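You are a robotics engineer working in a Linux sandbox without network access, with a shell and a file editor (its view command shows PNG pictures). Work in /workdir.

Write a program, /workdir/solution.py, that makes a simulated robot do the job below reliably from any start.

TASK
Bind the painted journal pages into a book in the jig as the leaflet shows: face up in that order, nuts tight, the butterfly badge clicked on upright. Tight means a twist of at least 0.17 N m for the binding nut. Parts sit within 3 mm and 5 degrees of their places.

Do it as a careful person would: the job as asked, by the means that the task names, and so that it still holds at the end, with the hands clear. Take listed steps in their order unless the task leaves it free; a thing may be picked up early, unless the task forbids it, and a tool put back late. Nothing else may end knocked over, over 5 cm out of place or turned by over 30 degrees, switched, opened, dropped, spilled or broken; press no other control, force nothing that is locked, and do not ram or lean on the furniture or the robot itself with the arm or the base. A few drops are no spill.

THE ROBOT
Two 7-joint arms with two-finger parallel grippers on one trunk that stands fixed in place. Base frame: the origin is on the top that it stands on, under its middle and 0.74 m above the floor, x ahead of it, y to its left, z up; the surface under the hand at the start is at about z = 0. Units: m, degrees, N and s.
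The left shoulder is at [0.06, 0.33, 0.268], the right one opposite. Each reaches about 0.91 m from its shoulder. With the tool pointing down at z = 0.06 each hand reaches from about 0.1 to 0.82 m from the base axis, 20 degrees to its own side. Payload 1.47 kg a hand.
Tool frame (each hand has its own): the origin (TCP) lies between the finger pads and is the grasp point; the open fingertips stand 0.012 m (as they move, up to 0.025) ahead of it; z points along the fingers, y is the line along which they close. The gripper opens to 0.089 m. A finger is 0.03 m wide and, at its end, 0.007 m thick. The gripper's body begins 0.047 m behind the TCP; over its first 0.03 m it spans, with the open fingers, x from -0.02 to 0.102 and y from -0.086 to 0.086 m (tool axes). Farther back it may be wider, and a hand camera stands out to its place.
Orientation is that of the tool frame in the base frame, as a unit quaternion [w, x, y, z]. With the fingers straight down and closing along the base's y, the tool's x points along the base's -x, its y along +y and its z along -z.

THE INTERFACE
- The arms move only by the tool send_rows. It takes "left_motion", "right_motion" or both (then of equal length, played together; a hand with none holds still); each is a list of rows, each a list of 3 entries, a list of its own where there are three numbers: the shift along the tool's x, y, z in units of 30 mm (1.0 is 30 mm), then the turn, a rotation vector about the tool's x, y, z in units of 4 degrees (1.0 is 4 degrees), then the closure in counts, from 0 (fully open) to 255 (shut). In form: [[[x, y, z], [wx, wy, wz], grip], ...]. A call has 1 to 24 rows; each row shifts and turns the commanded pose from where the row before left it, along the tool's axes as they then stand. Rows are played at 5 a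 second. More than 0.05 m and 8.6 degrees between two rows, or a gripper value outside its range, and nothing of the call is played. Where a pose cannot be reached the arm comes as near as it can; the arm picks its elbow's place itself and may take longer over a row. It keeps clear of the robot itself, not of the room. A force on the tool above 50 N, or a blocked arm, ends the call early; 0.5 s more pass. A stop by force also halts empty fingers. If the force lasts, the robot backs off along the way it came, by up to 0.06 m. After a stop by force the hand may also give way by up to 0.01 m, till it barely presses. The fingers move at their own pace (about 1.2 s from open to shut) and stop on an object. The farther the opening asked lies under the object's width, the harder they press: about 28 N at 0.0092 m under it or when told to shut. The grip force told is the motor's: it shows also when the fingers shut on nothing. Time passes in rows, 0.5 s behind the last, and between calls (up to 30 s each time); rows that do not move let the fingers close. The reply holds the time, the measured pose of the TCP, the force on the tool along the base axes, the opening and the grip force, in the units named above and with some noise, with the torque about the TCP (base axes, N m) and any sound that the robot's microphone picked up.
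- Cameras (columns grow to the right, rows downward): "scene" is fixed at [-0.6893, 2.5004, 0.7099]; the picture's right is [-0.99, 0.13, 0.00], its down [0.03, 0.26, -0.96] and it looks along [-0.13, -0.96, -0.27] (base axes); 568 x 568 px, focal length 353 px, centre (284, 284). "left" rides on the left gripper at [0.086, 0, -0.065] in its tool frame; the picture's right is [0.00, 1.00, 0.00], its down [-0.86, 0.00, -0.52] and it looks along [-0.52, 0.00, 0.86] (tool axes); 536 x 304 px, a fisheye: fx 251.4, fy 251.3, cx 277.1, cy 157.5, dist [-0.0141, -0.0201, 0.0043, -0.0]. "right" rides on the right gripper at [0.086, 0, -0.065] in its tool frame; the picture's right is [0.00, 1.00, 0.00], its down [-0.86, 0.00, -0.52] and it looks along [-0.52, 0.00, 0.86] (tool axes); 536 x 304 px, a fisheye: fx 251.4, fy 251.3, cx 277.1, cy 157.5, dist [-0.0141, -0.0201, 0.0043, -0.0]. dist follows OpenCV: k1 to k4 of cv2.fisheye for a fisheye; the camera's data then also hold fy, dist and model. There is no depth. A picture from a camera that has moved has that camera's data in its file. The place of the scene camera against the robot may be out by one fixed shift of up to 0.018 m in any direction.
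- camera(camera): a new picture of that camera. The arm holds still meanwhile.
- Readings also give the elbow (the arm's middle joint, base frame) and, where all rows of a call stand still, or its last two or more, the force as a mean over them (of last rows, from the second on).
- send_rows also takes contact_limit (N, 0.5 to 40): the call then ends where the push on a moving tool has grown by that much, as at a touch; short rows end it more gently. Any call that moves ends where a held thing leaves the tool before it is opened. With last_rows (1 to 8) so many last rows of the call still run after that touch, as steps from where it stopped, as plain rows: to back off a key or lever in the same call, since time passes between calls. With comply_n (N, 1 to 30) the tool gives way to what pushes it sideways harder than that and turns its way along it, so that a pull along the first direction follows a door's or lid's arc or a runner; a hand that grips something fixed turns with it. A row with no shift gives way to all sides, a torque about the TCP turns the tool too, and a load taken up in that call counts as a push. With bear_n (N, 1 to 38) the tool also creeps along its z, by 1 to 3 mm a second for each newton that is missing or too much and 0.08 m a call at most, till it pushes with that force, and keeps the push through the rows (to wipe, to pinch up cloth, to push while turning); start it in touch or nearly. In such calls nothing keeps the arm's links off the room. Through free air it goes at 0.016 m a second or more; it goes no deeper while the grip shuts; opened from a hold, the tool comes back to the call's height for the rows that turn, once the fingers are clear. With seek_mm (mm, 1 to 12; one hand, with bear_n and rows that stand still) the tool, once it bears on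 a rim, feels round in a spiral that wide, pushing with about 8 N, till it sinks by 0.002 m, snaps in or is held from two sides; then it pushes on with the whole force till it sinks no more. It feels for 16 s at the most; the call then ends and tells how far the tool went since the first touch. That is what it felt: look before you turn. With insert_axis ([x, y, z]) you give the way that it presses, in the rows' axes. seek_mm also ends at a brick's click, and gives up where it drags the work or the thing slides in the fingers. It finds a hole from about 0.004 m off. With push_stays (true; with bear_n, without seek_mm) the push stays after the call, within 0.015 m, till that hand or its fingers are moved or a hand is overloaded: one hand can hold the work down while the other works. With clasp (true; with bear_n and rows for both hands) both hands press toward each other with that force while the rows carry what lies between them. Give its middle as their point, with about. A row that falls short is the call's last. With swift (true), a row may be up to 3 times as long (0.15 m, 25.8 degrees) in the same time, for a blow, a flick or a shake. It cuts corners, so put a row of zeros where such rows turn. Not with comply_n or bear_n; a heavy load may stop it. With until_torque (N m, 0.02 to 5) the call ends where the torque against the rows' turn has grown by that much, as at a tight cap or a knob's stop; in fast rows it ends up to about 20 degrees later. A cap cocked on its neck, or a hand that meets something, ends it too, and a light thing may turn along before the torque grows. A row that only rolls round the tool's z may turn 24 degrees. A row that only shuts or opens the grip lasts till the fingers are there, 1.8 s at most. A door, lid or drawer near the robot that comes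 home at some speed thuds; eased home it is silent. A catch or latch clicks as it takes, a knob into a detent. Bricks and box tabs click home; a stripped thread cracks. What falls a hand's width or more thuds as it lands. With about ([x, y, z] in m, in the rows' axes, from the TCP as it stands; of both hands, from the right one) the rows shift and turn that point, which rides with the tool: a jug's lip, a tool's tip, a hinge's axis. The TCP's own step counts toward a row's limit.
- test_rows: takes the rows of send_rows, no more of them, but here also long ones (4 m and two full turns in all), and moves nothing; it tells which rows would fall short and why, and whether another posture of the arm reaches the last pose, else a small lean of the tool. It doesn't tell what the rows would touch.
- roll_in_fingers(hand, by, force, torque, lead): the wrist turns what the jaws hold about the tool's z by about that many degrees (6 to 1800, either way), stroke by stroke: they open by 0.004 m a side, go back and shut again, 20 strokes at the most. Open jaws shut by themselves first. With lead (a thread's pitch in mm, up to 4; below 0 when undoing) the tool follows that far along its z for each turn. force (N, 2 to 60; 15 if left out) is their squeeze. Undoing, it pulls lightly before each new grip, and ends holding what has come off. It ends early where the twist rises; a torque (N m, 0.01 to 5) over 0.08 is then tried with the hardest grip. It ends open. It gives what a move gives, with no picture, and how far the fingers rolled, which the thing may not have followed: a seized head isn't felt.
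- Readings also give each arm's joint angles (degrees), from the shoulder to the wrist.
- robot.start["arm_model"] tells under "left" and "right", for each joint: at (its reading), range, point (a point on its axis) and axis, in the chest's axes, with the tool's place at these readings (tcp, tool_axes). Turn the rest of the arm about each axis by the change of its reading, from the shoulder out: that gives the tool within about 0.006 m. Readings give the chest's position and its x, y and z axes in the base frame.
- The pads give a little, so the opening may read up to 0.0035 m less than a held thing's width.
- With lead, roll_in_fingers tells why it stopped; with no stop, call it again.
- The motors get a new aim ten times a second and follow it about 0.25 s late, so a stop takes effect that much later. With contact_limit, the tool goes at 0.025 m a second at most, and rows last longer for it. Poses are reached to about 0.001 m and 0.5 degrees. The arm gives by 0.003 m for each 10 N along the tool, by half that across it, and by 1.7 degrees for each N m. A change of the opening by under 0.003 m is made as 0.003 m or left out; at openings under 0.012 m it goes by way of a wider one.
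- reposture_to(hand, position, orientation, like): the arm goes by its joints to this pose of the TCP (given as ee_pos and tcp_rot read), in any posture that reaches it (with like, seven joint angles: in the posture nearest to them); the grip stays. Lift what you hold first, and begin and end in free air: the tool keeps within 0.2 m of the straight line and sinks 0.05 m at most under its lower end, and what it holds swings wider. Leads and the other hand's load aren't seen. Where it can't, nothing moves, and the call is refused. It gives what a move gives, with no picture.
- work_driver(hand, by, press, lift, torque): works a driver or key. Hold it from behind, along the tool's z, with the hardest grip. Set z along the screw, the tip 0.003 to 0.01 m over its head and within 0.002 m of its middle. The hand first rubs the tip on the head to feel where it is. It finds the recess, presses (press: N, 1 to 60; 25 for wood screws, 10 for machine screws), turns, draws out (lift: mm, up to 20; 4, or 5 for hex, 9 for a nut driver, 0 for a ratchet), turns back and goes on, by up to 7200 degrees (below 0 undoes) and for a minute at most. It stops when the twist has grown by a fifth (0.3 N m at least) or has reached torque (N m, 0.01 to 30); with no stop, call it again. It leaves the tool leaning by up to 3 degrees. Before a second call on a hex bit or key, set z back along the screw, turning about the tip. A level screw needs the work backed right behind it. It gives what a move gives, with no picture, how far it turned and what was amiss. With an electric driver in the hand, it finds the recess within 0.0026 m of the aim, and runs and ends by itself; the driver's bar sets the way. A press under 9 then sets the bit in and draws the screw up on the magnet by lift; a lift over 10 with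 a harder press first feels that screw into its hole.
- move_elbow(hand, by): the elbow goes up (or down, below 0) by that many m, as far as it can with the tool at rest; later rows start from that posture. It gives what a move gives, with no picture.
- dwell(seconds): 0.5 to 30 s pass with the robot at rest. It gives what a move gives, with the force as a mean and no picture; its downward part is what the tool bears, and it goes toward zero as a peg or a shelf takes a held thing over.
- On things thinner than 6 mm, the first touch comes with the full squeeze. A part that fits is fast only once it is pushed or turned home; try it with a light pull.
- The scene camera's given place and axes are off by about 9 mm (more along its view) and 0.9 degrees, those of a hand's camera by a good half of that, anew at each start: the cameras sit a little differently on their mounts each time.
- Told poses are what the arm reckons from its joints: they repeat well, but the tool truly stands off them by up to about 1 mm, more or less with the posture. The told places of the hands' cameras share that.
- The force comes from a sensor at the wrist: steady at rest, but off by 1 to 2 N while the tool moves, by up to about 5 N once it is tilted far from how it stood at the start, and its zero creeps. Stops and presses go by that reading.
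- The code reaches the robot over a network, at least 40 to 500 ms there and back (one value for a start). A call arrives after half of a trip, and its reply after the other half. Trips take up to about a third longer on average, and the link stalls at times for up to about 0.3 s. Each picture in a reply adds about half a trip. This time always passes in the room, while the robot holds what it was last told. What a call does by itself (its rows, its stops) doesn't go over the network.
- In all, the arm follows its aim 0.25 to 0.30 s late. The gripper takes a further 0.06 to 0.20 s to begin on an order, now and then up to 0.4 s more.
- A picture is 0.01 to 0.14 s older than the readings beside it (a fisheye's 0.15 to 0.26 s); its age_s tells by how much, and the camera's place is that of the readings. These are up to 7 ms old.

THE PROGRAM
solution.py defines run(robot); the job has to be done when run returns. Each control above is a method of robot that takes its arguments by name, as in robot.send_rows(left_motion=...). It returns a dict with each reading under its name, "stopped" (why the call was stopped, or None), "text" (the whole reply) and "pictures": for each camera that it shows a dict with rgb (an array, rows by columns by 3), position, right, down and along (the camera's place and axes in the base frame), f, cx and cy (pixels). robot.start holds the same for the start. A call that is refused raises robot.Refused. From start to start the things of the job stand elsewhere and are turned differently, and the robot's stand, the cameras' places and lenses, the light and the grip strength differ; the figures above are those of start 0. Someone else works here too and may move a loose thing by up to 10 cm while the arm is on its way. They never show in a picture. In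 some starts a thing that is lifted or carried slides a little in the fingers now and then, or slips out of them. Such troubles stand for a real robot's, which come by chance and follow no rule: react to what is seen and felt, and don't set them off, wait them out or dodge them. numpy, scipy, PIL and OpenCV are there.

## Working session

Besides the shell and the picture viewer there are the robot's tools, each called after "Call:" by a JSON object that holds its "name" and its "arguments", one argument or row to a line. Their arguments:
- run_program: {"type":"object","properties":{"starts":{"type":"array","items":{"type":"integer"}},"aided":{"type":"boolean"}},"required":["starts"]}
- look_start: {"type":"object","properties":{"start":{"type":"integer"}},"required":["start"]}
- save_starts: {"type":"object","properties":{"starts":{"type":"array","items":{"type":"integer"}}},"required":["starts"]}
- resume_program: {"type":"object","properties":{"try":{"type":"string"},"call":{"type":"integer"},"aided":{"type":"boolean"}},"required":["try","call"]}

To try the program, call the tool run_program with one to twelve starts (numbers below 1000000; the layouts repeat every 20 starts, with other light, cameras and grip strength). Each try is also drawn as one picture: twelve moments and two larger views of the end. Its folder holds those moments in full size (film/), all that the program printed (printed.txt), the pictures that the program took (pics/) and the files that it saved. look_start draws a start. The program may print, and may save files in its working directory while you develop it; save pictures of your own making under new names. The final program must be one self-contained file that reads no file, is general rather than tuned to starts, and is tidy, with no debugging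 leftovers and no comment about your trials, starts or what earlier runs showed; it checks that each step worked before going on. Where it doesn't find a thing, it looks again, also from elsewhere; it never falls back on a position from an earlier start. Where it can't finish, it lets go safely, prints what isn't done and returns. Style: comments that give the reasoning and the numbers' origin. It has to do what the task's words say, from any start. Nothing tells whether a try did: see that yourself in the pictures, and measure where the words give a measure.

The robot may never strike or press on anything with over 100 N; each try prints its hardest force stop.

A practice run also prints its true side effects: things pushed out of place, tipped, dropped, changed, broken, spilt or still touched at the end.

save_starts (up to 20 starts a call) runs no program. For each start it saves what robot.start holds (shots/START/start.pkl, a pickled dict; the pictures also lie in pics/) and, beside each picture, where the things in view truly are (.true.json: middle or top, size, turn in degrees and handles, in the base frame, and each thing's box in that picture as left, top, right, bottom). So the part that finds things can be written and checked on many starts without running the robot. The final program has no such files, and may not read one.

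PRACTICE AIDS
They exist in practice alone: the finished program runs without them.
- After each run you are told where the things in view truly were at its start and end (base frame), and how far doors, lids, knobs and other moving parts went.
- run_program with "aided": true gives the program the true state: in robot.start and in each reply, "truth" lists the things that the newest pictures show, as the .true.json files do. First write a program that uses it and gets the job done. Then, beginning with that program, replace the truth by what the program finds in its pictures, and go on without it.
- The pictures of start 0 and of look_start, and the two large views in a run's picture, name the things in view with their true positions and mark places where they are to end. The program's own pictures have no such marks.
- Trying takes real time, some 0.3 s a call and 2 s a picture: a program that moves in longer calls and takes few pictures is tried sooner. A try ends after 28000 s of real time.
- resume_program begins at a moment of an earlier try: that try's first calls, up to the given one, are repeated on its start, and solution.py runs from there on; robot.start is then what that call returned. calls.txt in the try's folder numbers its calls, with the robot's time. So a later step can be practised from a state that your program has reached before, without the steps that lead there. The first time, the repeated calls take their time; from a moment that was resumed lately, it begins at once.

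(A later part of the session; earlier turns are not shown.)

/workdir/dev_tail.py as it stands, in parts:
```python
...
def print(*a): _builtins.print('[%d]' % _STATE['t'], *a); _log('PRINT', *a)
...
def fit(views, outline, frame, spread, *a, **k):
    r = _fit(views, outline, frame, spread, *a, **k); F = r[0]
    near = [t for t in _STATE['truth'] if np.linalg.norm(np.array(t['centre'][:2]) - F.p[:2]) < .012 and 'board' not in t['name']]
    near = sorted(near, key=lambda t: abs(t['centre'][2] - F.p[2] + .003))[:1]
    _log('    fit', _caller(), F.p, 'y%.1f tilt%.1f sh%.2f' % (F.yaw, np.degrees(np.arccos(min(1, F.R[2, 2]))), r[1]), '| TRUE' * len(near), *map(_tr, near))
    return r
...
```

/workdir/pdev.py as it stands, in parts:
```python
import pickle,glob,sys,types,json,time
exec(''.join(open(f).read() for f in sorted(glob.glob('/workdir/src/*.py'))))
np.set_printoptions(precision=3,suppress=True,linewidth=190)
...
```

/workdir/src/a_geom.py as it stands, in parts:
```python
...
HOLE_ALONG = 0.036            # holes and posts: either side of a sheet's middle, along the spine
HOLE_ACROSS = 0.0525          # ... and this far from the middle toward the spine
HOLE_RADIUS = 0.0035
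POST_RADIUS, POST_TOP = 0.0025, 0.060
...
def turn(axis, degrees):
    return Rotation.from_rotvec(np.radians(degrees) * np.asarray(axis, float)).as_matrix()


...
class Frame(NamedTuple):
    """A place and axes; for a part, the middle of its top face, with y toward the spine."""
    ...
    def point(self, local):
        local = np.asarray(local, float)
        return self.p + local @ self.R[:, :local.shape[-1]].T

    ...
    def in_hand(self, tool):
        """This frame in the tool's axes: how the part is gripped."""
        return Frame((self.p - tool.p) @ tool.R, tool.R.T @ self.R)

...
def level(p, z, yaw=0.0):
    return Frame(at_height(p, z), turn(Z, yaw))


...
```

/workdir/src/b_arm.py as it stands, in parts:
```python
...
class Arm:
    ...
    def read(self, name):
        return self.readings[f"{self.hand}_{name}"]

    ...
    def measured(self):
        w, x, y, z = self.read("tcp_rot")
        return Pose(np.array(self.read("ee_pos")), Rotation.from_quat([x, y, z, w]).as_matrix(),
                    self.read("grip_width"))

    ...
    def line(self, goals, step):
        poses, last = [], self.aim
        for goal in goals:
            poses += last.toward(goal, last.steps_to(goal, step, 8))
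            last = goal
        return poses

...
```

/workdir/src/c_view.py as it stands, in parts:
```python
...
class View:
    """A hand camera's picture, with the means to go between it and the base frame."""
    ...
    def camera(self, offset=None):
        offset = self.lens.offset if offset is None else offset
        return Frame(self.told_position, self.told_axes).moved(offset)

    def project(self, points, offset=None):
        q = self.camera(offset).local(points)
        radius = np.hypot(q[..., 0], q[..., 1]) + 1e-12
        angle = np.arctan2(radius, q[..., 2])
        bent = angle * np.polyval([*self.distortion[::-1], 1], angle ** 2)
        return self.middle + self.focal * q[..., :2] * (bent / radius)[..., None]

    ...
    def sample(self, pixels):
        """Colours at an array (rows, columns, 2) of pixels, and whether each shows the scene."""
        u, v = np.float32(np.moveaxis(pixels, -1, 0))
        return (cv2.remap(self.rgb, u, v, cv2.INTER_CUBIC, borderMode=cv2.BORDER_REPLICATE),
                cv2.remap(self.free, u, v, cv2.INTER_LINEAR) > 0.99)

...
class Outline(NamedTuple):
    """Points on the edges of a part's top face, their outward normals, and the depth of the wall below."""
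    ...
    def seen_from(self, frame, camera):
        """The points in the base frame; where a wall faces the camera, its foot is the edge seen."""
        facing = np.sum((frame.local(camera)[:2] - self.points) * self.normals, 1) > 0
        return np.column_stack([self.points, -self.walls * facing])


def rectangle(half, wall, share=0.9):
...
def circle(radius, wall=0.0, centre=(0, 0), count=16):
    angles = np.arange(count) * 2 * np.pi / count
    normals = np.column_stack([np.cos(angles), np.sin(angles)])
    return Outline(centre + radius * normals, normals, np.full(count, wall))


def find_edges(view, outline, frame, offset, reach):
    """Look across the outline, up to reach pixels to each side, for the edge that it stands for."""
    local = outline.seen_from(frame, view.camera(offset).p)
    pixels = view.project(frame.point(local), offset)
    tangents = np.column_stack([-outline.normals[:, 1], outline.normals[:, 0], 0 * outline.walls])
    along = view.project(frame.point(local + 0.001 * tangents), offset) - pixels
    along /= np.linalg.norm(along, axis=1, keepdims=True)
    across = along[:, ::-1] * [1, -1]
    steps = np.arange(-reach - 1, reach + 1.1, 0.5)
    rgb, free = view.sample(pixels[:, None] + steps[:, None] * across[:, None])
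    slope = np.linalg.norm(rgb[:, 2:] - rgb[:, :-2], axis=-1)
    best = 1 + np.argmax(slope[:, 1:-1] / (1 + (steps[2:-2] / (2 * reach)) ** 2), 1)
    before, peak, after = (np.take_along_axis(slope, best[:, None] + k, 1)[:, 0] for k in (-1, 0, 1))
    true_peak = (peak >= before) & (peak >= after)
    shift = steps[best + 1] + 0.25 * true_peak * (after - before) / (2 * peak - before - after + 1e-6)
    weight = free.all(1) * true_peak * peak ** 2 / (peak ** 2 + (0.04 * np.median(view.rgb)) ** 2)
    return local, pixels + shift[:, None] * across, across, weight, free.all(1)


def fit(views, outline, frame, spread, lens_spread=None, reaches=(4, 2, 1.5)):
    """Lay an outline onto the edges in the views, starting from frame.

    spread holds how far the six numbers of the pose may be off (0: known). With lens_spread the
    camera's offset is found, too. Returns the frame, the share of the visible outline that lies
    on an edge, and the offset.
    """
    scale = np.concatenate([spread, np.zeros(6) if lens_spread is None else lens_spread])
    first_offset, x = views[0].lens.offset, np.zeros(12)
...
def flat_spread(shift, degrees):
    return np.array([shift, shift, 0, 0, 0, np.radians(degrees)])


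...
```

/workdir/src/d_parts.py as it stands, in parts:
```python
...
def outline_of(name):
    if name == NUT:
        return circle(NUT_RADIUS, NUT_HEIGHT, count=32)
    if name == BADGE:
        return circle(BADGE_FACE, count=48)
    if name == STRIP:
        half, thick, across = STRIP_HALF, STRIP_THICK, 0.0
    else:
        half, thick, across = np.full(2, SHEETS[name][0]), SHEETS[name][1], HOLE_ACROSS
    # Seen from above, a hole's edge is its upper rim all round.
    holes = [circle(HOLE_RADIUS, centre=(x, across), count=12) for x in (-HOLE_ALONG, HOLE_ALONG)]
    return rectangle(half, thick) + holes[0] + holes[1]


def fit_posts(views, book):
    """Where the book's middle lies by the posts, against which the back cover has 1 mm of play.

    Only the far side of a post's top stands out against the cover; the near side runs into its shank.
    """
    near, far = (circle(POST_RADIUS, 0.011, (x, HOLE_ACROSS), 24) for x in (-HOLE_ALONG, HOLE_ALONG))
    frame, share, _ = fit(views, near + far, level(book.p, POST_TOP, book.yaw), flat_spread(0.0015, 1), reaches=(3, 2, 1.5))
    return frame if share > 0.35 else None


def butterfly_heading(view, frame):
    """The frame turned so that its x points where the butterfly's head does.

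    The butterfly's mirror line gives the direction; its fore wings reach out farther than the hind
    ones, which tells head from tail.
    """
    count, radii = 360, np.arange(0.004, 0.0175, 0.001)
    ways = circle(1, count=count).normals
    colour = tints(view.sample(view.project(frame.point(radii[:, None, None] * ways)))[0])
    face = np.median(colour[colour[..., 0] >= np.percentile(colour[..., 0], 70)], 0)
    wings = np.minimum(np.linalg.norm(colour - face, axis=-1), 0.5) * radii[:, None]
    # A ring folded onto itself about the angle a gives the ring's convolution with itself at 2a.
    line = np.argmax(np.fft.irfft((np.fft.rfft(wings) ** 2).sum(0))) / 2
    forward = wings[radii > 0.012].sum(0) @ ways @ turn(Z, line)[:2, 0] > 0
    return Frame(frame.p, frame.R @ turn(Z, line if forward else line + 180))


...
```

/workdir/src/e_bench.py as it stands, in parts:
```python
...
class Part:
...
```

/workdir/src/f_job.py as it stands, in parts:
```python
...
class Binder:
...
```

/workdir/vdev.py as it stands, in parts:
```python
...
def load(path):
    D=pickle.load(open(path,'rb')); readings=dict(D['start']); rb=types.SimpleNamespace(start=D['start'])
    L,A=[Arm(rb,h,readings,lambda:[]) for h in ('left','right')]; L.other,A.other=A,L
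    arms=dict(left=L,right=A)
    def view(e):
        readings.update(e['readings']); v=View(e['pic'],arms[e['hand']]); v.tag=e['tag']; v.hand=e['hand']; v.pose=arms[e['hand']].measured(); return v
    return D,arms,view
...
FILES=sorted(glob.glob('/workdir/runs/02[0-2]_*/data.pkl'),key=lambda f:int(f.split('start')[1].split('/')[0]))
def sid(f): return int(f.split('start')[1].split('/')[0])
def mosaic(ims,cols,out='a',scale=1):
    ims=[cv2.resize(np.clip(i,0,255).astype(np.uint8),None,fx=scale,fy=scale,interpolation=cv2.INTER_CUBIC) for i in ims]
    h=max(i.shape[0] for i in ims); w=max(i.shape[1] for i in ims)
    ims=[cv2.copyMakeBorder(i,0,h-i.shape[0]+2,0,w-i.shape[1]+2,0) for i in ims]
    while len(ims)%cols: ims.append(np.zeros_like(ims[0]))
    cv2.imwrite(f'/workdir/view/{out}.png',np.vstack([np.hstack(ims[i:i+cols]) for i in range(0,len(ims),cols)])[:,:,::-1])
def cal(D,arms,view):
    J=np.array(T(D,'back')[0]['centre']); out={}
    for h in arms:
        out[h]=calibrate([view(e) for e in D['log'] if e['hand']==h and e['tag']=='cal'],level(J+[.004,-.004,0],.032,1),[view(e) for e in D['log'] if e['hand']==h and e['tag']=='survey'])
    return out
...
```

Call:
{"name": "run_program", "arguments": {
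  "starts": [0,4,7],
  "aided": true
}}

```text
start 0: the program ran to its end; ended at 182 s after 108 calls; force stops 0; side effects: none; picture: runs/022_start0/film.png
truly, at the start (base frame, m): red painted page middle [0.253, -0.405, 0.03], turned -86.0 degrees; yellow butterfly page middle [0.409, 0.265, 0.03], turned -93.0 degrees; teal painted page middle [0.253, 0.265, 0.03], turned -88.0 degrees; white intention page middle [0.409, 0.11, 0.03], turned -95.0 degrees; front cover middle [0.409, -0.405, 0.033], turned -87.0 degrees; spine strip middle [0.266, -0.24, 0.022], turned -90.0 degrees; binding nut middle [0.219, 0.174, 0.015], turned -76.0 degrees; binding nut middle [0.273, 0.188, 0.015], turned -111.0 degrees; butterfly badge middle [0.395, 0.022, 0.015], turned -145.0 degrees; small blue canvas middle [0.591, -0.58, 0.009], turned -86.0 degrees; back cover middle [0.286, -0.07, 0.044], turned -90.0 degrees; binding board middle [0.331, -0.07, 0.018], turned -90.0 degrees; binding leaflet middle [0.598, -0.07, 0.133], turned -90.0 degrees
truly, at the end (base frame, m): red painted page middle [0.287, -0.069, 0.033], turned -90.0 degrees; yellow butterfly page middle [0.409, 0.265, 0.03], turned -93.0 degrees; teal painted page middle [0.253, 0.265, 0.03], turned -88.0 degrees; white intention page middle [0.409, 0.11, 0.03], turned -95.0 degrees; front cover middle [0.409, -0.405, 0.033], turned -87.0 degrees; spine strip middle [0.266, -0.24, 0.022], turned -90.0 degrees; binding nut middle [0.219, 0.174, 0.015], turned -76.0 degrees; butterfly badge middle [0.395, 0.022, 0.015], turned -145.0 degrees; yellow brush cloth middle [0.311, 0.477, 0.021], its own corners [[0.232, 0.393, 0.004], [0.315, 0.458, 0.001], [0.359, 0.563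, 0.001], [0.201, 0.465, 0.001]], 23% lying open; small blue canvas middle [0.591, -0.58, 0.009], turned -86.0 degrees
[118] done: find the jig and the parts
[159]   the red page does not lie flat on the posts
[167]   there is no way to get a finger under the red page
[170]   there is no way to get a finger under the red page
[173]   there is no way to get a finger under the red page
[176]   there is no way to get a finger under the red page
[178]   there is no way to get a finger under the red page
[178] NOT done: lay the red page on the posts; lay the yellow page on the posts; lay the teal page on the posts; lay the white page on the posts; lay the front cover on the posts; lay the spine strip on the posts; tighten the far nut; tighten the near nut; click the badge on

start 4: the program ran to its end; ended at 246 s after 205 calls; force stops 0; side effects: bind red is still touched; picture: runs/022_start4/film.png
truly, at the start (base frame, m): red painted page middle [0.253, -0.355, 0.03], turned -86.0 degrees; yellow butterfly page middle [0.409, 0.315, 0.03], turned -93.0 degrees; teal painted page middle [0.253, 0.315, 0.03], turned -88.0 degrees; white intention page middle [0.409, 0.16, 0.03], turned -95.0 degrees; front cover middle [0.409, -0.355, 0.033], turned -87.0 degrees; spine strip middle [0.266, -0.19, 0.022], turned -90.0 degrees; binding nut middle [0.269, 0.133, 0.015], turned -150.0 degrees; binding nut middle [0.17, 0.291, 0.011], turned 131.0 degrees; butterfly badge middle [0.396, -0.051, 0.015], turned 42.0 degrees; binding leaflet middle [0.598, -0.02, 0.133], turned -90.0 degrees; binding board middle [0.331, -0.02, 0.018], turned -90.0 degrees; back cover middle [0.286, -0.02, 0.044], turned -90.0 degrees; small green canvas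 middle [0.591, 0.47, 0.009], turned -176.0 degrees
truly, at the end (base frame, m): red painted page middle [0.262, -0.596, 0.226], turned -89.0 degrees; yellow butterfly page middle [0.409, 0.315, 0.03], turned -93.0 degrees; teal painted page middle [0.253, 0.315, 0.03], turned -88.0 degrees; white intention page middle [0.409, 0.16, 0.03], turned -95.0 degrees; front cover middle [0.409, -0.355, 0.033], turned -87.0 degrees; spine strip middle [0.266, -0.19, 0.022], turned -90.0 degrees; binding nut middle [0.269, 0.133, 0.015], turned -150.0 degrees; butterfly badge middle [0.396, -0.051, 0.015], turned 42.0 degrees; yellow brush cloth middle [0.311, 0.527, 0.021], its own corners [[0.232, 0.443, 0.004], [0.315, 0.508, 0.001], [0.359, 0.613, 0.001], [0.201, 0.515, 0.001]], 23% lying open; small blue canvas middle [0.591, -0.53, 0.009], turned -86.0 degrees; small green canvas middle [0.591, 0.47, 0.009], turned -176.0 degrees
[114] done: find the jig and the parts
[152]   the holes of the red page do not come to rest over the posts
[170]   the holes of the red page do not come to rest over the posts
[187]   the holes of the red page do not come to rest over the posts
[204]   the holes of the red page do not come to rest over the posts
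[221]   the holes of the red page do not come to rest over the posts
[239]   the holes of the red page do not come to rest over the posts
[239] NOT done: lay the red page on the posts; lay the yellow page on the posts; lay the teal page on the posts; lay the white page on the posts; lay the front cover on the posts; lay the spine strip on the posts; tighten the far nut; tighten the near nut; click the badge on

start 7: the program ran to its end; ended at 199 s after 119 calls; force stops 0; side effects: none; picture: runs/022_start7/film.png
truly, at the start (base frame, m): red painted page middle [0.203, -0.455, 0.03], turned -86.0 degrees; yellow butterfly page middle [0.359, 0.215, 0.03], turned -93.0 degrees; teal painted page middle [0.203, 0.215, 0.03], turned -88.0 degrees; white intention page middle [0.359, 0.06, 0.03], turned -95.0 degrees; front cover middle [0.359, -0.455, 0.033], turned -87.0 degrees; spine strip middle [0.216, -0.29, 0.022], turned -90.0 degrees; binding nut middle [0.23, 0.121, 0.015], turned -14.0 degrees; binding nut middle [0.231, 0.08, 0.015], turned 90.0 degrees; butterfly badge middle [0.378, -0.094, 0.015], turned -46.0 degrees; back cover middle [0.236, -0.12, 0.044], turned -90.0 degrees; binding leaflet middle [0.548, -0.12, 0.133], turned -90.0 degrees; binding board middle [0.281, -0.12, 0.018], turned -90.0 degrees
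truly, at the end (base frame, m): red painted page middle [0.236, -0.12, 0.033], turned -90.0 degrees; yellow butterfly page middle [0.359, 0.215, 0.03], turned -93.0 degrees; teal painted page middle [0.203, 0.215, 0.03], turned -88.0 degrees; white intention page middle [0.359, 0.06, 0.03], turned -95.0 degrees; front cover middle [0.359, -0.455, 0.033], turned -87.0 degrees; spine strip middle [0.216, -0.29, 0.022], turned -90.0 degrees; binding nut middle [0.23, 0.121, 0.015], turned -14.0 degrees; binding nut middle [0.231, 0.08, 0.015], turned 90.0 degrees; butterfly badge middle [0.378, -0.094, 0.015], turned -46.0 degrees; yellow brush cloth middle [0.261, 0.427, 0.021], its own corners [[0.182, 0.343, 0.004], [0.266, 0.408, 0.001], [0.309, 0.513, 0.001], [0.151, 0.415, 0.001]], 23% lying open; small blue canvas middle [0.541, -0.63, 0.009], turned -86.0 degrees; small green canvas middle [0.541, 0.37, 0.009], turned -176.0 degrees
[121] done: find the jig and the parts
[176]   the red page does not lie flat on the posts
[184]   there is no way to get a finger under the red page
[188]   there is no way to get a finger under the red page
[191]   there is no way to get a finger under the red page
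[194]   there is no way to get a finger under the red page
[196]   there is no way to get a finger under the red page
[196] NOT done: lay the red page on the posts; lay the yellow page on the posts; lay the teal page on the posts; lay the white page on the posts; lay the front cover on the posts; lay the spine strip on the posts; tighten the far nut; tighten the near nut; click the badge on
```

```bash
cd /workdir && cat > lg.sh <<'E'
# usage: lg.sh run start from to  (call numbers) [width]
awk -v a=$3 -v b=$4 '$1>=a && $1<=b' runs/$1_start$2/log.txt | sed 's/the commanded pose.*//; s/  */ /g' | cut -c1-${5:-190}
E
sh lg.sh 022 0 56 100; echo; sh lg.sh 022 4 68 90 | grep fit
```

```text
 56 117.6 choose_lookout<find_everything repost l [0.2862, 0.0393, 0.0825] w 0.0889 F [-0.6, -0.8, 0.5] [52, -9, 0, 159, 48, 18, -84] 
 58 118.7 choose_lookout<find_everything camera left #16
 58 118.7 fit choose_lookout<find_everything [ 0.2865 -0.0687 0.06 ] y0.5 tilt0.0 sh0.60 | TRUE back c [0.286, -0.07, 0.044] y-90.0 t0 z[0.029, 0.06]
 58 118.7 PRINT done: find the jig and the parts
 59 121.8 examine<take_sheet repost l [0.2788, 0.5783, 0.3008] w 0.0889 F [-0.2, -0.4, 0.1] [-50, -29, 1, 132, 1, 77, -94] 
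 60 123.2 examine<take_sheet repost r [0.2544, -0.4644, 0.1414] w 0.0889 F [0.5, -0.1, -0.2] [-44, -29, -3, 158, 14, 66, -143] 
 62 124.3 examine<take_sheet camera right #17
 62 124.3 fit examine<take_sheet [ 0.2536 -0.4047 0.0315] y4.1 tilt0.0 sh0.79 | TRUE red pa [0.253, -0.405, 0.03] y-86.0 t0 z[0.029, 0.032]
 63 128.1 take_sheet<bind_sheet repost r [0.2847, -0.4943, 0.1124] w 0.0889 F [0.2, 0.0, -0.1] [-55, 14, -2, 129, 24, 89, -73] 
 66 129.3 check_still_there<take_sheet camera right #18
 66 129.3 fit check_still_there<take_sheet [ 0.2531 -0.405 0.0315] y3.8 tilt0.0 sh0.73 | TRUE red pa [0.253, -0.405, 0.03] y-86.0 t0 z[0.029, 0.032]
 67 131.5 take_sheet<bind_sheet send_r r [0.2852, -0.4942, 0.0626] w 0.0254 F [0.3, -0.1, -0.1] 
 68 133.7 take_sheet<bind_sheet send_r r {'contact_limit': 5} [0.2829, -0.4655, 0.0419] w 0.0254 F [0.2, -0.4, 0.1] 
 69 134.9 take_sheet<bind_sheet send_r r [0.283, -0.4622, 0.069] w 0.0254 F [-0.1, 0.5, 0.2] 
 70 136.3 take_sheet<bind_sheet send_r r [0.2831, -0.4624, 0.0685] w 0.0023 F [0.3, 0.0, -0.1] 
 71 137.5 take_sheet<bind_sheet send_r r [0.2829, -0.4621, 0.1286] w 0.0023 F [0.2, -0.1, -0.6] 
 72 140.1 take_sheet<bind_sheet send_r r [0.3404, -0.1894, 0.1296] w 0.0023 F [0.1, -0.1, -0.2] 
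 73 142.9 thread_sheet<bind_sheet repost l [0.2857, 0.0395, 0.0822] w 0.0889 F [-0.5, -0.4, 0.3] [51, -10, 1, 160, 49, 18, -83] 
 74 144.2 thread_sheet<bind_sheet send_r r [0.3119, -0.1381, 0.0981] w 0.0023 F [0.2, 0.0, -0.1] 
 76 145.2 see_held_sheet<thread_sheet camera left #19
 76 145.2 fit see_held_sheet<thread_sheet [ 0.2848 -0.0663 0.0873] y0.9 tilt9.9 sh0.85 | TRUE red pa [0.285, -0.067, 0.085] y-89.0 t10 z[0.073, 0.098]
 76 145.2 fit see_held_sheet<thread_sheet [ 0.2848 -0.0663 0.0873] y0.9 tilt9.9 sh0.89 | TRUE red pa [0.285, -0.067, 0.085] y-89.0 t10 z[0.073, 0.098]
 76 145.2 fit see_held_sheet<thread_sheet [ 0.285 -0.047 0.0838] y0.8 tilt10.0 sh0.43 
 76 145.2 fit see_held_sheet<thread_sheet [ 0.2851 -0.0792 0.0896] y0.9 tilt10.0 sh0.37 | TRUE back c [0.286, -0.07, 0.044] y-90.0 t0 z[0.029, 0.06]
 77 146.5 thread_sheet<bind_sheet send_r r [0.3133, -0.1397, 0.0868] w 0.0023 F [0.2, 0.1, -0.2] 
 78 147.5 thread_sheet<bind_sheet send_r r [0.3134, -0.14, 0.0866] w 0.0023 F [0.1, 0.2, -0.1] 
 80 148.6 see_held_sheet<thread_sheet camera left #20
 80 148.6 fit see_held_sheet<thread_sheet [ 0.2866 -0.0678 0.0757] y0.5 tilt10.1 sh0.74 | TRUE red pa [0.287, -0.069, 0.074] y-90.0 t10 z[0.061, 0.086]
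 81 150.6 thread_sheet<bind_sheet send_r r {'contact_limit': 5} [0.3128, -0.14, 0.0755] w 0.0023 F [0.0, -0.2, -0.4] 
 83 151.6 see_held_sheet<thread_sheet camera left #21
 83 151.6 fit see_held_sheet<thread_sheet [ 0.2857 -0.0669 0.0647] y0.6 tilt10.1 sh0.66 | TRUE red pa [0.286, -0.069, 0.063] y-90.0 t10 z[0.051, 0.075]
 84 153.4 thread_sheet<bind_sheet send_r r {'contact_limit': 5} [0.3131, -0.1398, 0.0676] w 0.0023 F [0.0, 0.1, 0.2] 
 85 154.4 release_sheet<bind_sheet send_r r [0.3131, -0.1398, 0.0676] w 0.0121 F [0.1, 0.2, -0.1] 
 86 155.7 release_sheet<bind_sheet send_r r {'contact_limit': 5} [0.3131, -0.1386, 0.0616] w 0.0121 F [0.2, 0.0, -0.1] 
 87 157.5 release_sheet<bind_sheet send_r r {'contact_limit': 5} [0.3131, -0.1632, 0.0616] w 0.0121 F [0.1, 0.3, -0.1] 
 88 158.8 release_sheet<bind_sheet send_r r [0.3131, -0.1778, 0.1419] w 0.0121 F [0.1, 0.1, 0.0] 
 90 159.9 bind_sheet camera left #22
 90 159.9 fit bind_sheet [ 0.2869 -0.0685 0.0387] y0.4 tilt2.2 sh0.62 | TRUE red pa [0.287, -0.069, 0.033] y-90.0 t0 z[0.032, 0.035]
 90 159.9 PRINT the red page does not lie flat on the posts
 91 161.1 make_safe send_r l [0.2857, 0.039, 0.1047] w 0.0889 F [-0.6, -0.3, 0.1] 
 92 164.6 examine<take_sheet repost l [0.28, 0.5781, 0.3003] w 0.0889 F [0.1, -0.7, 0.3] [-50, -29, 1, 132, 0, 77, -94] 
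 93 166.7 examine<take_sheet repost r [0.315, -0.1174, 0.167] w 0.0121 F [-0.2, 0.1, -0.2] [28, -22, 0, 151, 25, 55, -107] 
 95 167.8 examine<take_sheet camera right #23
 95 167.8 fit examine<take_sheet [ 0.2874 -0.0687 0.0315] y0.3 tilt0.0 sh0.49 | TRUE red pa [0.287, -0.069, 0.033] y-90.0 t0 z[0.032, 0.035]
 95 167.8 PRINT there is no way to get a finger under the red page
 96 169.5 examine<take_sheet repost r [0.3168, -0.1191, 0.1414] w 0.0121 F [0.2, 0.0, -0.1] [28, -19, 0, 152, 27, 50, -109] 
 98 170.6 examine<take_sheet camera right #24
 98 170.6 fit examine<take_sheet [ 0.2878 -0.0683 0.0315] y0.3 tilt0.0 sh0.54 | TRUE red pa [0.287, -0.069, 0.033] y-90.0 t0 z[0.032, 0.035]
 98 170.6 PRINT there is no way to get a finger under the red page
 99 172.3 examine<take_sheet repost r [0.3167, -0.1191, 0.1415] w 0.0121 F [0.1, 0.0, 0.0] [28, -19, 0, 153, 26, 50, -109] 

 75 140.1 fit see_held_sheet<thread_sheet [ 0.2833 -0.0183 0.0859] y0.6 tilt9.7 sh0.88 | TRUE red pa [0.285, -0.018, 0.084] y-89.0 t10 z[0.072, 0.097]
 75 140.1 fit see_held_sheet<thread_sheet [ 0.2832 -0.0183 0.0859] y0.6 tilt9.8 sh0.80 | TRUE red pa [0.285, -0.018, 0.084] y-89.0 t10 z[0.072, 0.097]
 75 140.1 fit see_held_sheet<thread_sheet [0.2824 0.0012 0.0825] y1.0 tilt9.8 sh0.37 
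 75 140.1 fit see_held_sheet<thread_sheet [ 0.2834 -0.0409 0.09 ] y0.7 tilt10.1 sh0.54 
 79 143.4 fit see_held_sheet<thread_sheet [ 0.2843 -0.0196 0.0759] y0.5 tilt10.3 sh0.87 | TRUE red pa [0.286, -0.02, 0.074] y-89.0 t10 z[0.062, 0.087]
 83 146.4 fit see_held_sheet<thread_sheet [ 0.2852 -0.0186 0.0746] y0.5 tilt10.1 sh0.80 | TRUE red pa [0.287, -0.019, 0.073] y-89.0 t10 z[0.06, 0.086]
 87 149.3 fit see_held_sheet<thread_sheet [ 0.2847 -0.0189 0.0746] y-0.3 tilt9.0 sh0.54 | TRUE red pa [0.287, -0.02, 0.074] y-89.0 t10 z[0.061, 0.087]
```

```bash
cd /workdir && cat > rdev.py <<'E'
import pickle,glob,sys,types,json,time
exec(''.join(open(f).read() for f in sorted(glob.glob('/workdir/src/*.py'))))
np.set_printoptions(precision=4,suppress=True,linewidth=190)
exec(open('/workdir/vdev.py').read().split("def sid(f)")[1].split('\n',1)[1].replace('def cal(','def _cal('))
class Run:
    def __init__(s,run,start):
        s.D=pickle.load(open(f'/workdir/runs/{run:03d}_start{start}/data.pkl','rb')); s.pics=s.D['pics']
        s.b=Binder(types.SimpleNamespace(start=s.D['start'])); s.arms=dict(left=s.b.left,right=s.b.right)
        if s.D['jig']: s.b.bench.jig=Frame(*s.D['jig']); s.b.book={s.arms[h]:Frame(*f) for h,f in s.D['book'].items() if f}; s.b.bench.bound=[Part('back cover',level(s.D['jig'][0],.032))]
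    def view(s,k):
        e=s.pics[k]; s.b.left.readings.update(e['readings'])
        for h,a in s.arms.items(): a.lens.offset=(e if e['lens'][h].any() else s.pics[-1])['lens'][h]
        v=View(e['pic'],s.arms[e['hand']]); v.tool=s.arms[e['hand']].measured(); v.truth=e['truth']; v.who=e['who']; return v
def tr(v,name): return [t for t in v.truth if name in t['name']]
def edges_img(v,outline,F,reach=2,sc=2.5):
    local,target,across,w,free=find_edges(v,outline,F,v.lens.offset,reach); px=v.project(F.point(local))
    big=cv2.resize(np.clip(v.rgb*(.6+.4*v.free[...,None]),0,255).astype(np.uint8),None,fx=sc,fy=sc,interpolation=cv2.INTER_CUBIC)
    for p,t,ww,f in zip(px,target,w,free):
        if not f: continue
        q=lambda p:tuple(int(round(x)) for x in (p+.5)*sc-.5)
        cv2.circle(big,q(p),1,(0,255,0),-1)
        if ww>.3: cv2.line(big,q(p),q(p+(t-p)*6),(0,0,255),1)
    return big
E
cat > r1.py <<'E'
from rdev import *
R=Run(22,4); ims=[]
for k,F in ((20,Frame(np.array([.2843,-.0196,.0759]),turn(Z,.5)@turn(X,-10.3))),(22,Frame(np.array([.2847,-.0189,.0746]),turn(Z,-.3)@turn(X,-9)))):
    v=R.view(k); F,s,_=fit([v],outline_of('red page'),F,np.array([0.003, 0.003, 0.003, 0.02, 0.02, 0.03])); print(F.p,s); ims.append(edges_img(v,outline_of('red page'),F)[:500,250:1100])
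R=Run(22,0); v=R.view(22); F,s,_=fit([v],outline_of('red page'),level([.2865,-.0687],.0345,.5),np.array([0.002, 0.002, 0.003, 0.03, 0.03, 0.02])); ims.append(edges_img(v,outline_of('red page'),F)[:500,250:1100])
v=R.view(16); ims.append(edges_img(v,circle(.0025,.011,(-.036,.0525),24)+circle(.0025,.011,(.036,.0525),24),level([.2865,-.0687],.06,.5),sc=5)[400:900,950:1800])
mosaic(ims,2)
E
python3 r1.py
```

```text
[ 0.2843 -0.0196  0.0759] 0.8879715983072917
[ 0.2844 -0.0191  0.0738] 0.6413025605051141
```

View /workdir/view/a.png

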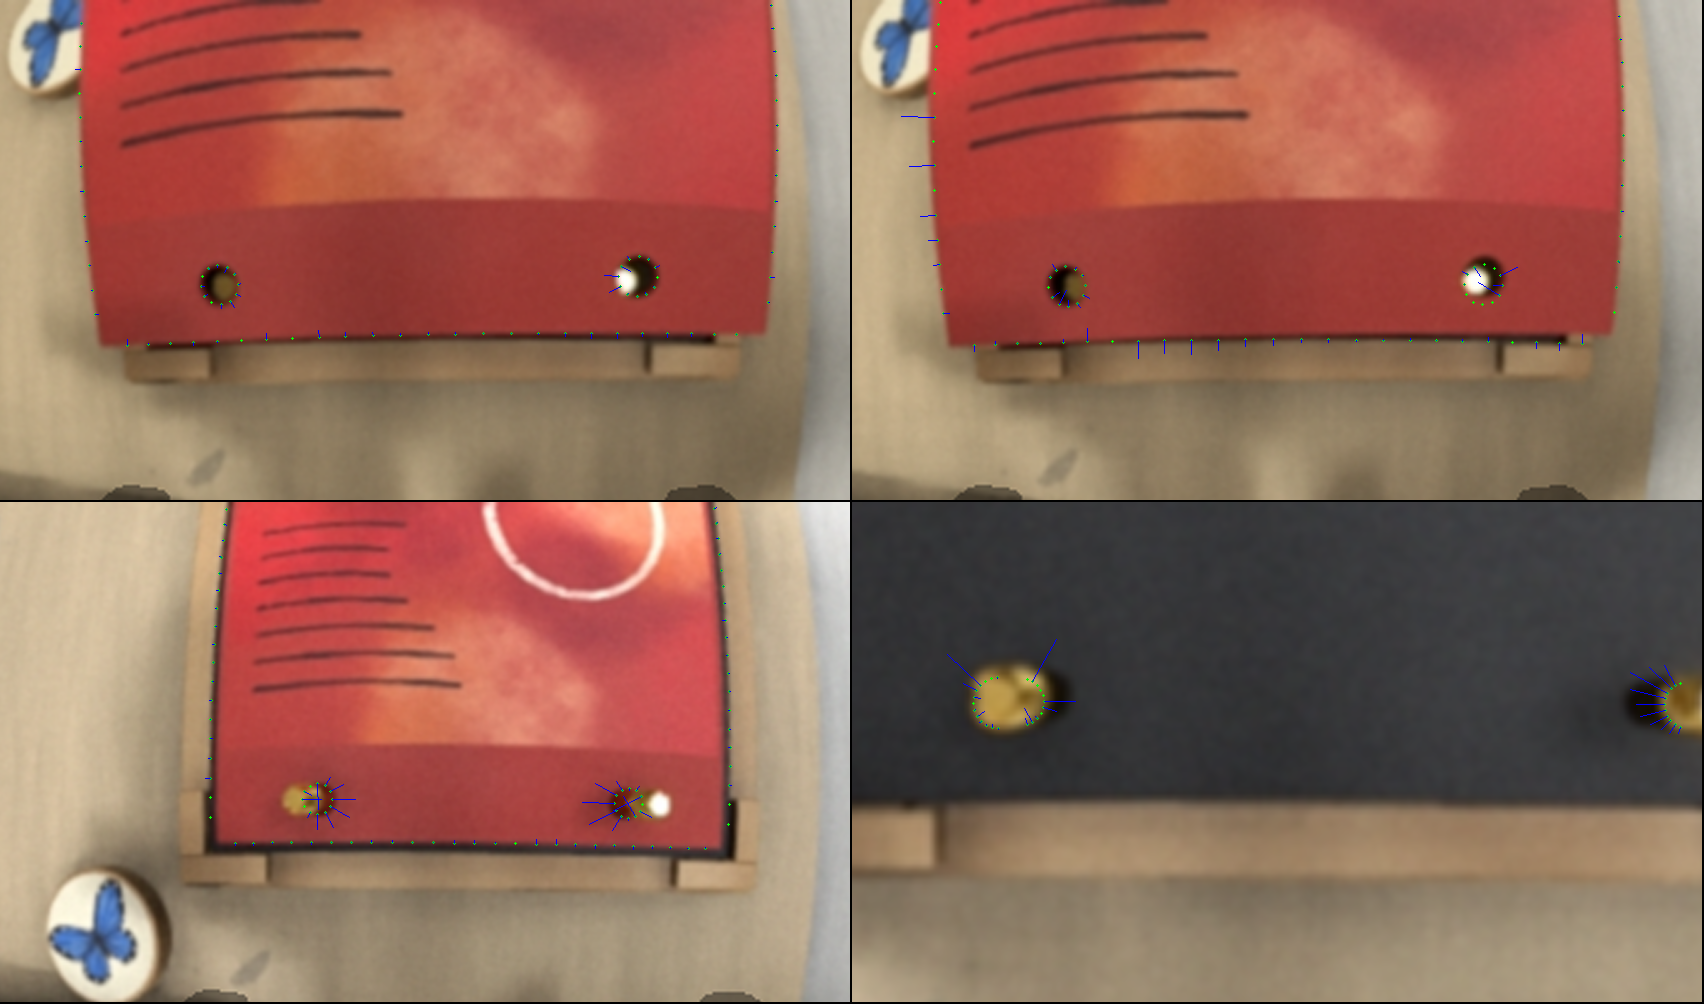

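```bash
cd /workdir && python3 - <<'E'
c=open('src/c_view.py').read()
i=c.index('def find_edges'); j=c.index('def fit(')
c=c[:i]+'''def find_edges(view, outline, frame, offset, reach):
    """Look across the outline, up to reach pixels to each side, for the edge that it stands for.

    Coming from the part's own face, that is the first clear edge: stronger ones may lie behind it.
    """
    local = outline.seen_from(frame, view.camera(offset).p)
    pixels = view.project(frame.point(local), offset)
    tangents = np.column_stack([-outline.normals[:, 1], outline.normals[:, 0], 0 * outline.walls])
    along = view.project(frame.point(local + 0.001 * tangents), offset) - pixels
    across = along[:, ::-1] * [-1, 1] / np.linalg.norm(along, axis=1, keepdims=True)
    steps = np.arange(-reach - 1, reach + 1.1, 0.5)
    rgb, free = view.sample(pixels[:, None] + steps[:, None] * across[:, None])
    slope = np.linalg.norm(rgb[:, 2:] - rgb[:, :-2], axis=-1)
    before, peak, after = slope[:, :-2], slope[:, 1:-1], slope[:, 2:]
    faint = 0.04 * np.median(view.rgb)   # about twice the grain
    clear = (peak >= before) & (peak >= after) & (peak > np.maximum(faint, 0.3 * slope.max(1, keepdims=True)))
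    first = np.argmax(clear, 1)
    before, peak, after = (a[np.arange(len(first)), first] for a in (before, peak, after))
    found = free.all(1) & clear.any(1)
    shift = steps[first + 2] + 0.25 * found * (after - before) / (2 * peak - before - after + 1e-6)
    return local, pixels + shift[:, None] * across, across, found * peak ** 2 / (peak ** 2 + faint ** 2), free.all(1)


'''+c[j:]
c=c.replace('''def find_edges''','''def hole(radius, centre=(0, 0), count=16):
    """Seen from above, a hole's edge is its upper rim all round; the normals point into it."""
    rim = circle(radius, 0.0, centre, count)
    return rim._replace(normals=-rim.normals)


def find_edges''')
open('src/c_view.py','w').write(c)
d=open('src/d_parts.py').read()
d=d.replace('''    # Seen from above, a hole's edge is its upper rim all round.
    holes = [circle(HOLE_RADIUS, centre=(x, across), count=12) for x in (-HOLE_ALONG, HOLE_ALONG)]
    return rectangle(half, thick) + holes[0] + holes[1]''','''    return rectangle(half, thick) + hole(HOLE_RADIUS, (-HOLE_ALONG, across)) + hole(HOLE_RADIUS, (HOLE_ALONG, across))''')
i=d.index('    near, far = (circle(POST_RADIUS'); j=d.index('def butterfly_heading')
d=d[:i]+'''    rims = hole(POST_RADIUS, (-HOLE_ALONG, HOLE_ACROSS), 32) + hole(POST_RADIUS, (HOLE_ALONG, HOLE_ACROSS), 32)
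    start, frames = level(book.p, POST_TOP, book.yaw), []
    for view in views:
        to_camera = start.local(view.camera().p)[:2] - rims.points
        far = np.sum(to_camera * rims.normals, 1) > 0.2 * np.linalg.norm(to_camera, axis=1)
        frame, share, _ = fit([view], Outline(*[column[far] for column in rims]), start, flat_spread(0.002, 1), reaches=(4, 3, 2))
        if share > 0.5:
            frames.append(frame)
    if not frames:
        return None
    return level(np.mean([frame.p for frame in frames], 0), POST_TOP, np.mean([frame.yaw for frame in frames]))


'''+d[j:]
d=d.replace("Only the far side of a post's top stands out against the cover; the near side runs into its shank.","Only the far side of a post's top stands out against the cover; the near side runs into its shank.\n    The brass glitters, so its edge is sought from outside, like that of a hole.")
open('src/d_parts.py','w').write(d)
E
cat > r2.py <<'E'
from rdev import *
for s in (0,4,7):
    R=Run(22,s); book=R.b.book[R.b.left]; v=R.view(16); J=np.array(tr(v,'back')[0]['centre'])
    v0=v; n=v.project(level(J,.06).point([[0,0],[.001,0]])); P=fit_posts([v],book); print(s,'posts',(P.p-J)[:2]*1000,'%.2f'%P.yaw,'cover',(fit([v],rectangle((.0655,.0655),.003,.6),level(J,.032),flat_spread(.003,1))[0].p-J)[:2]*1000)
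    for k,e in enumerate(R.pics[:27]):
        if e['who'].startswith(('see_held','bind_sheet')):
            v=R.view(k); t=tr(v,'red')[0]; F=Frame(np.array(t['centre'])+[.001,.001,.00125],turn(Z,t['yaw']+90)@turn(X,-t['tilt']))
            G,sh,_=fit([v],outline_of('red page'),F,np.array([0.003, 0.003, 0.003, 0.02, 0.02, 0.03]),reaches=(6,3,2,1.5))
            print('   ',k,((G.p-t['centre']-[0,0,.00125])*1000).round(1),'yaw %.2f tilt %.2f sh %.2f'%(G.yaw,np.degrees(np.arccos(G.R[2,2])),sh),'in hand',(G.in_hand(R.b.right.measured()).point([0,.0525])*1000).round(2))
E
python3 r2.py; python3 v7.py
```

```text
0 posts [0.3521 1.1585] 0.44 cover [-0.0245  0.9384]
    19 [-0.2  0.7  1.1] yaw 0.96 tilt 9.89 sh 0.98 in hand [-26.98  -1.94 125.29]
    20 [-0.3  1.2  0.4] yaw 0.47 tilt 10.07 sh 0.85 in hand [-27.28  -1.68 125.43]
    21 [0.5 1.2 0.4] yaw 0.39 tilt 10.19 sh 0.89 in hand [-26.59  -1.63 125.49]
    22 [-0.4  0.5  0.6] yaw 0.24 tilt 0.53 sh 0.88 in hand [-27.06  31.24 190.87]
4 posts [-0.8795 -0.1005] 0.23 cover [-1.3332 -0.3251]
    19 [-1.6 -0.4  0.7] yaw 0.64 tilt 9.69 sh 0.96 in hand [-26.43  -1.24 125.69]
    20 [-1.7  0.4  0.7] yaw 0.48 tilt 10.30 sh 0.97 in hand [-26.66  -1.05 125.33]
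    21 [-1.8  0.4  0.4] yaw 0.54 tilt 10.08 sh 0.91 in hand [-26.84  -0.99 125.69]
    22 [-1.7  0.5  0.4] yaw 0.51 tilt 10.37 sh 0.92 in hand [-26.68  -0.93 125.4 ]
    23 [-1.2 -0.1  0.2] yaw 1.20 tilt 11.05 sh 0.91 in hand [-26.84  -1.09 125.46]
    24 [-1.7 -0.5  0.1] yaw 1.13 tilt 11.42 sh 0.95 in hand [-26.56  -1.07 125.05]
    25 [-1.3  0.1  0.4] yaw 0.47 tilt 10.22 sh 0.90 in hand [-26.85  -0.65 125.07]
    26 [-1.4  0.2  0.4] yaw 0.43 tilt 10.43 sh 0.94 in hand [-26.76  -0.75 125.05]
7 posts [-0.5899  0.2888] -0.30 cover [-0.3517  0.477 ]
    19 [-0.4  0.6  0.7] yaw 0.64 tilt 10.34 sh 0.94 in hand [-49.74  -0.77 124.99]
    20 [-0.4  0.2  0.6] yaw -0.17 tilt 10.12 sh 0.91 in hand [-49.59  -0.41 124.83]
    21 [-0.5  0.2  0.7] yaw -0.16 tilt 10.18 sh 0.90 in hand [-49.64  -0.37 124.84]
    22 [-0.4  0.2  0.6] yaw -0.18 tilt 10.11 sh 0.92 in hand [-49.6   -0.39 124.85]
    23 [-0.6  0.4  0.1] yaw -0.23 tilt 9.86 sh 0.91 in hand [-49.79  -0.7  124.89]
    24 [0.1 0.2 0.7] yaw -0.25 tilt 9.93 sh 0.85 in hand [-49.45  -0.55 124.9 ]
    25 [0.  0.6 0.4] yaw 0.27 tilt 0.32 sh 0.88 in hand [-49.72  34.33 191.35]
 0 | l posts [0.9 1.5] 0.60 | r posts [0.3 0. ] -0.17 | board [ 0.8 -0.4] 0.21 0.41 | strip [0. 1.] 0.2 sh 0.76 | badge [0.5 0.3] -0.5 sh 0.89Traceback (most recent call last):
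  File "/workdir/v7.py", line 5, in <module>
    Fs=cal(D,arms,view); J=np.array(T(D,'back')[0]['centre']); o='%2d'%sid(f)
  File "/workdir/vdev.py", line 22, in cal
    J=np.array(T(D,'back')[0]['centre']); out={}
               ~^^^^^^^^^^
  File "/workdir/vdev.py", line 12, in T
    def T(D,name): return [t for t in D['T'] if name in t['name']]
                                      ~^^^^^
KeyError: 'T'
```

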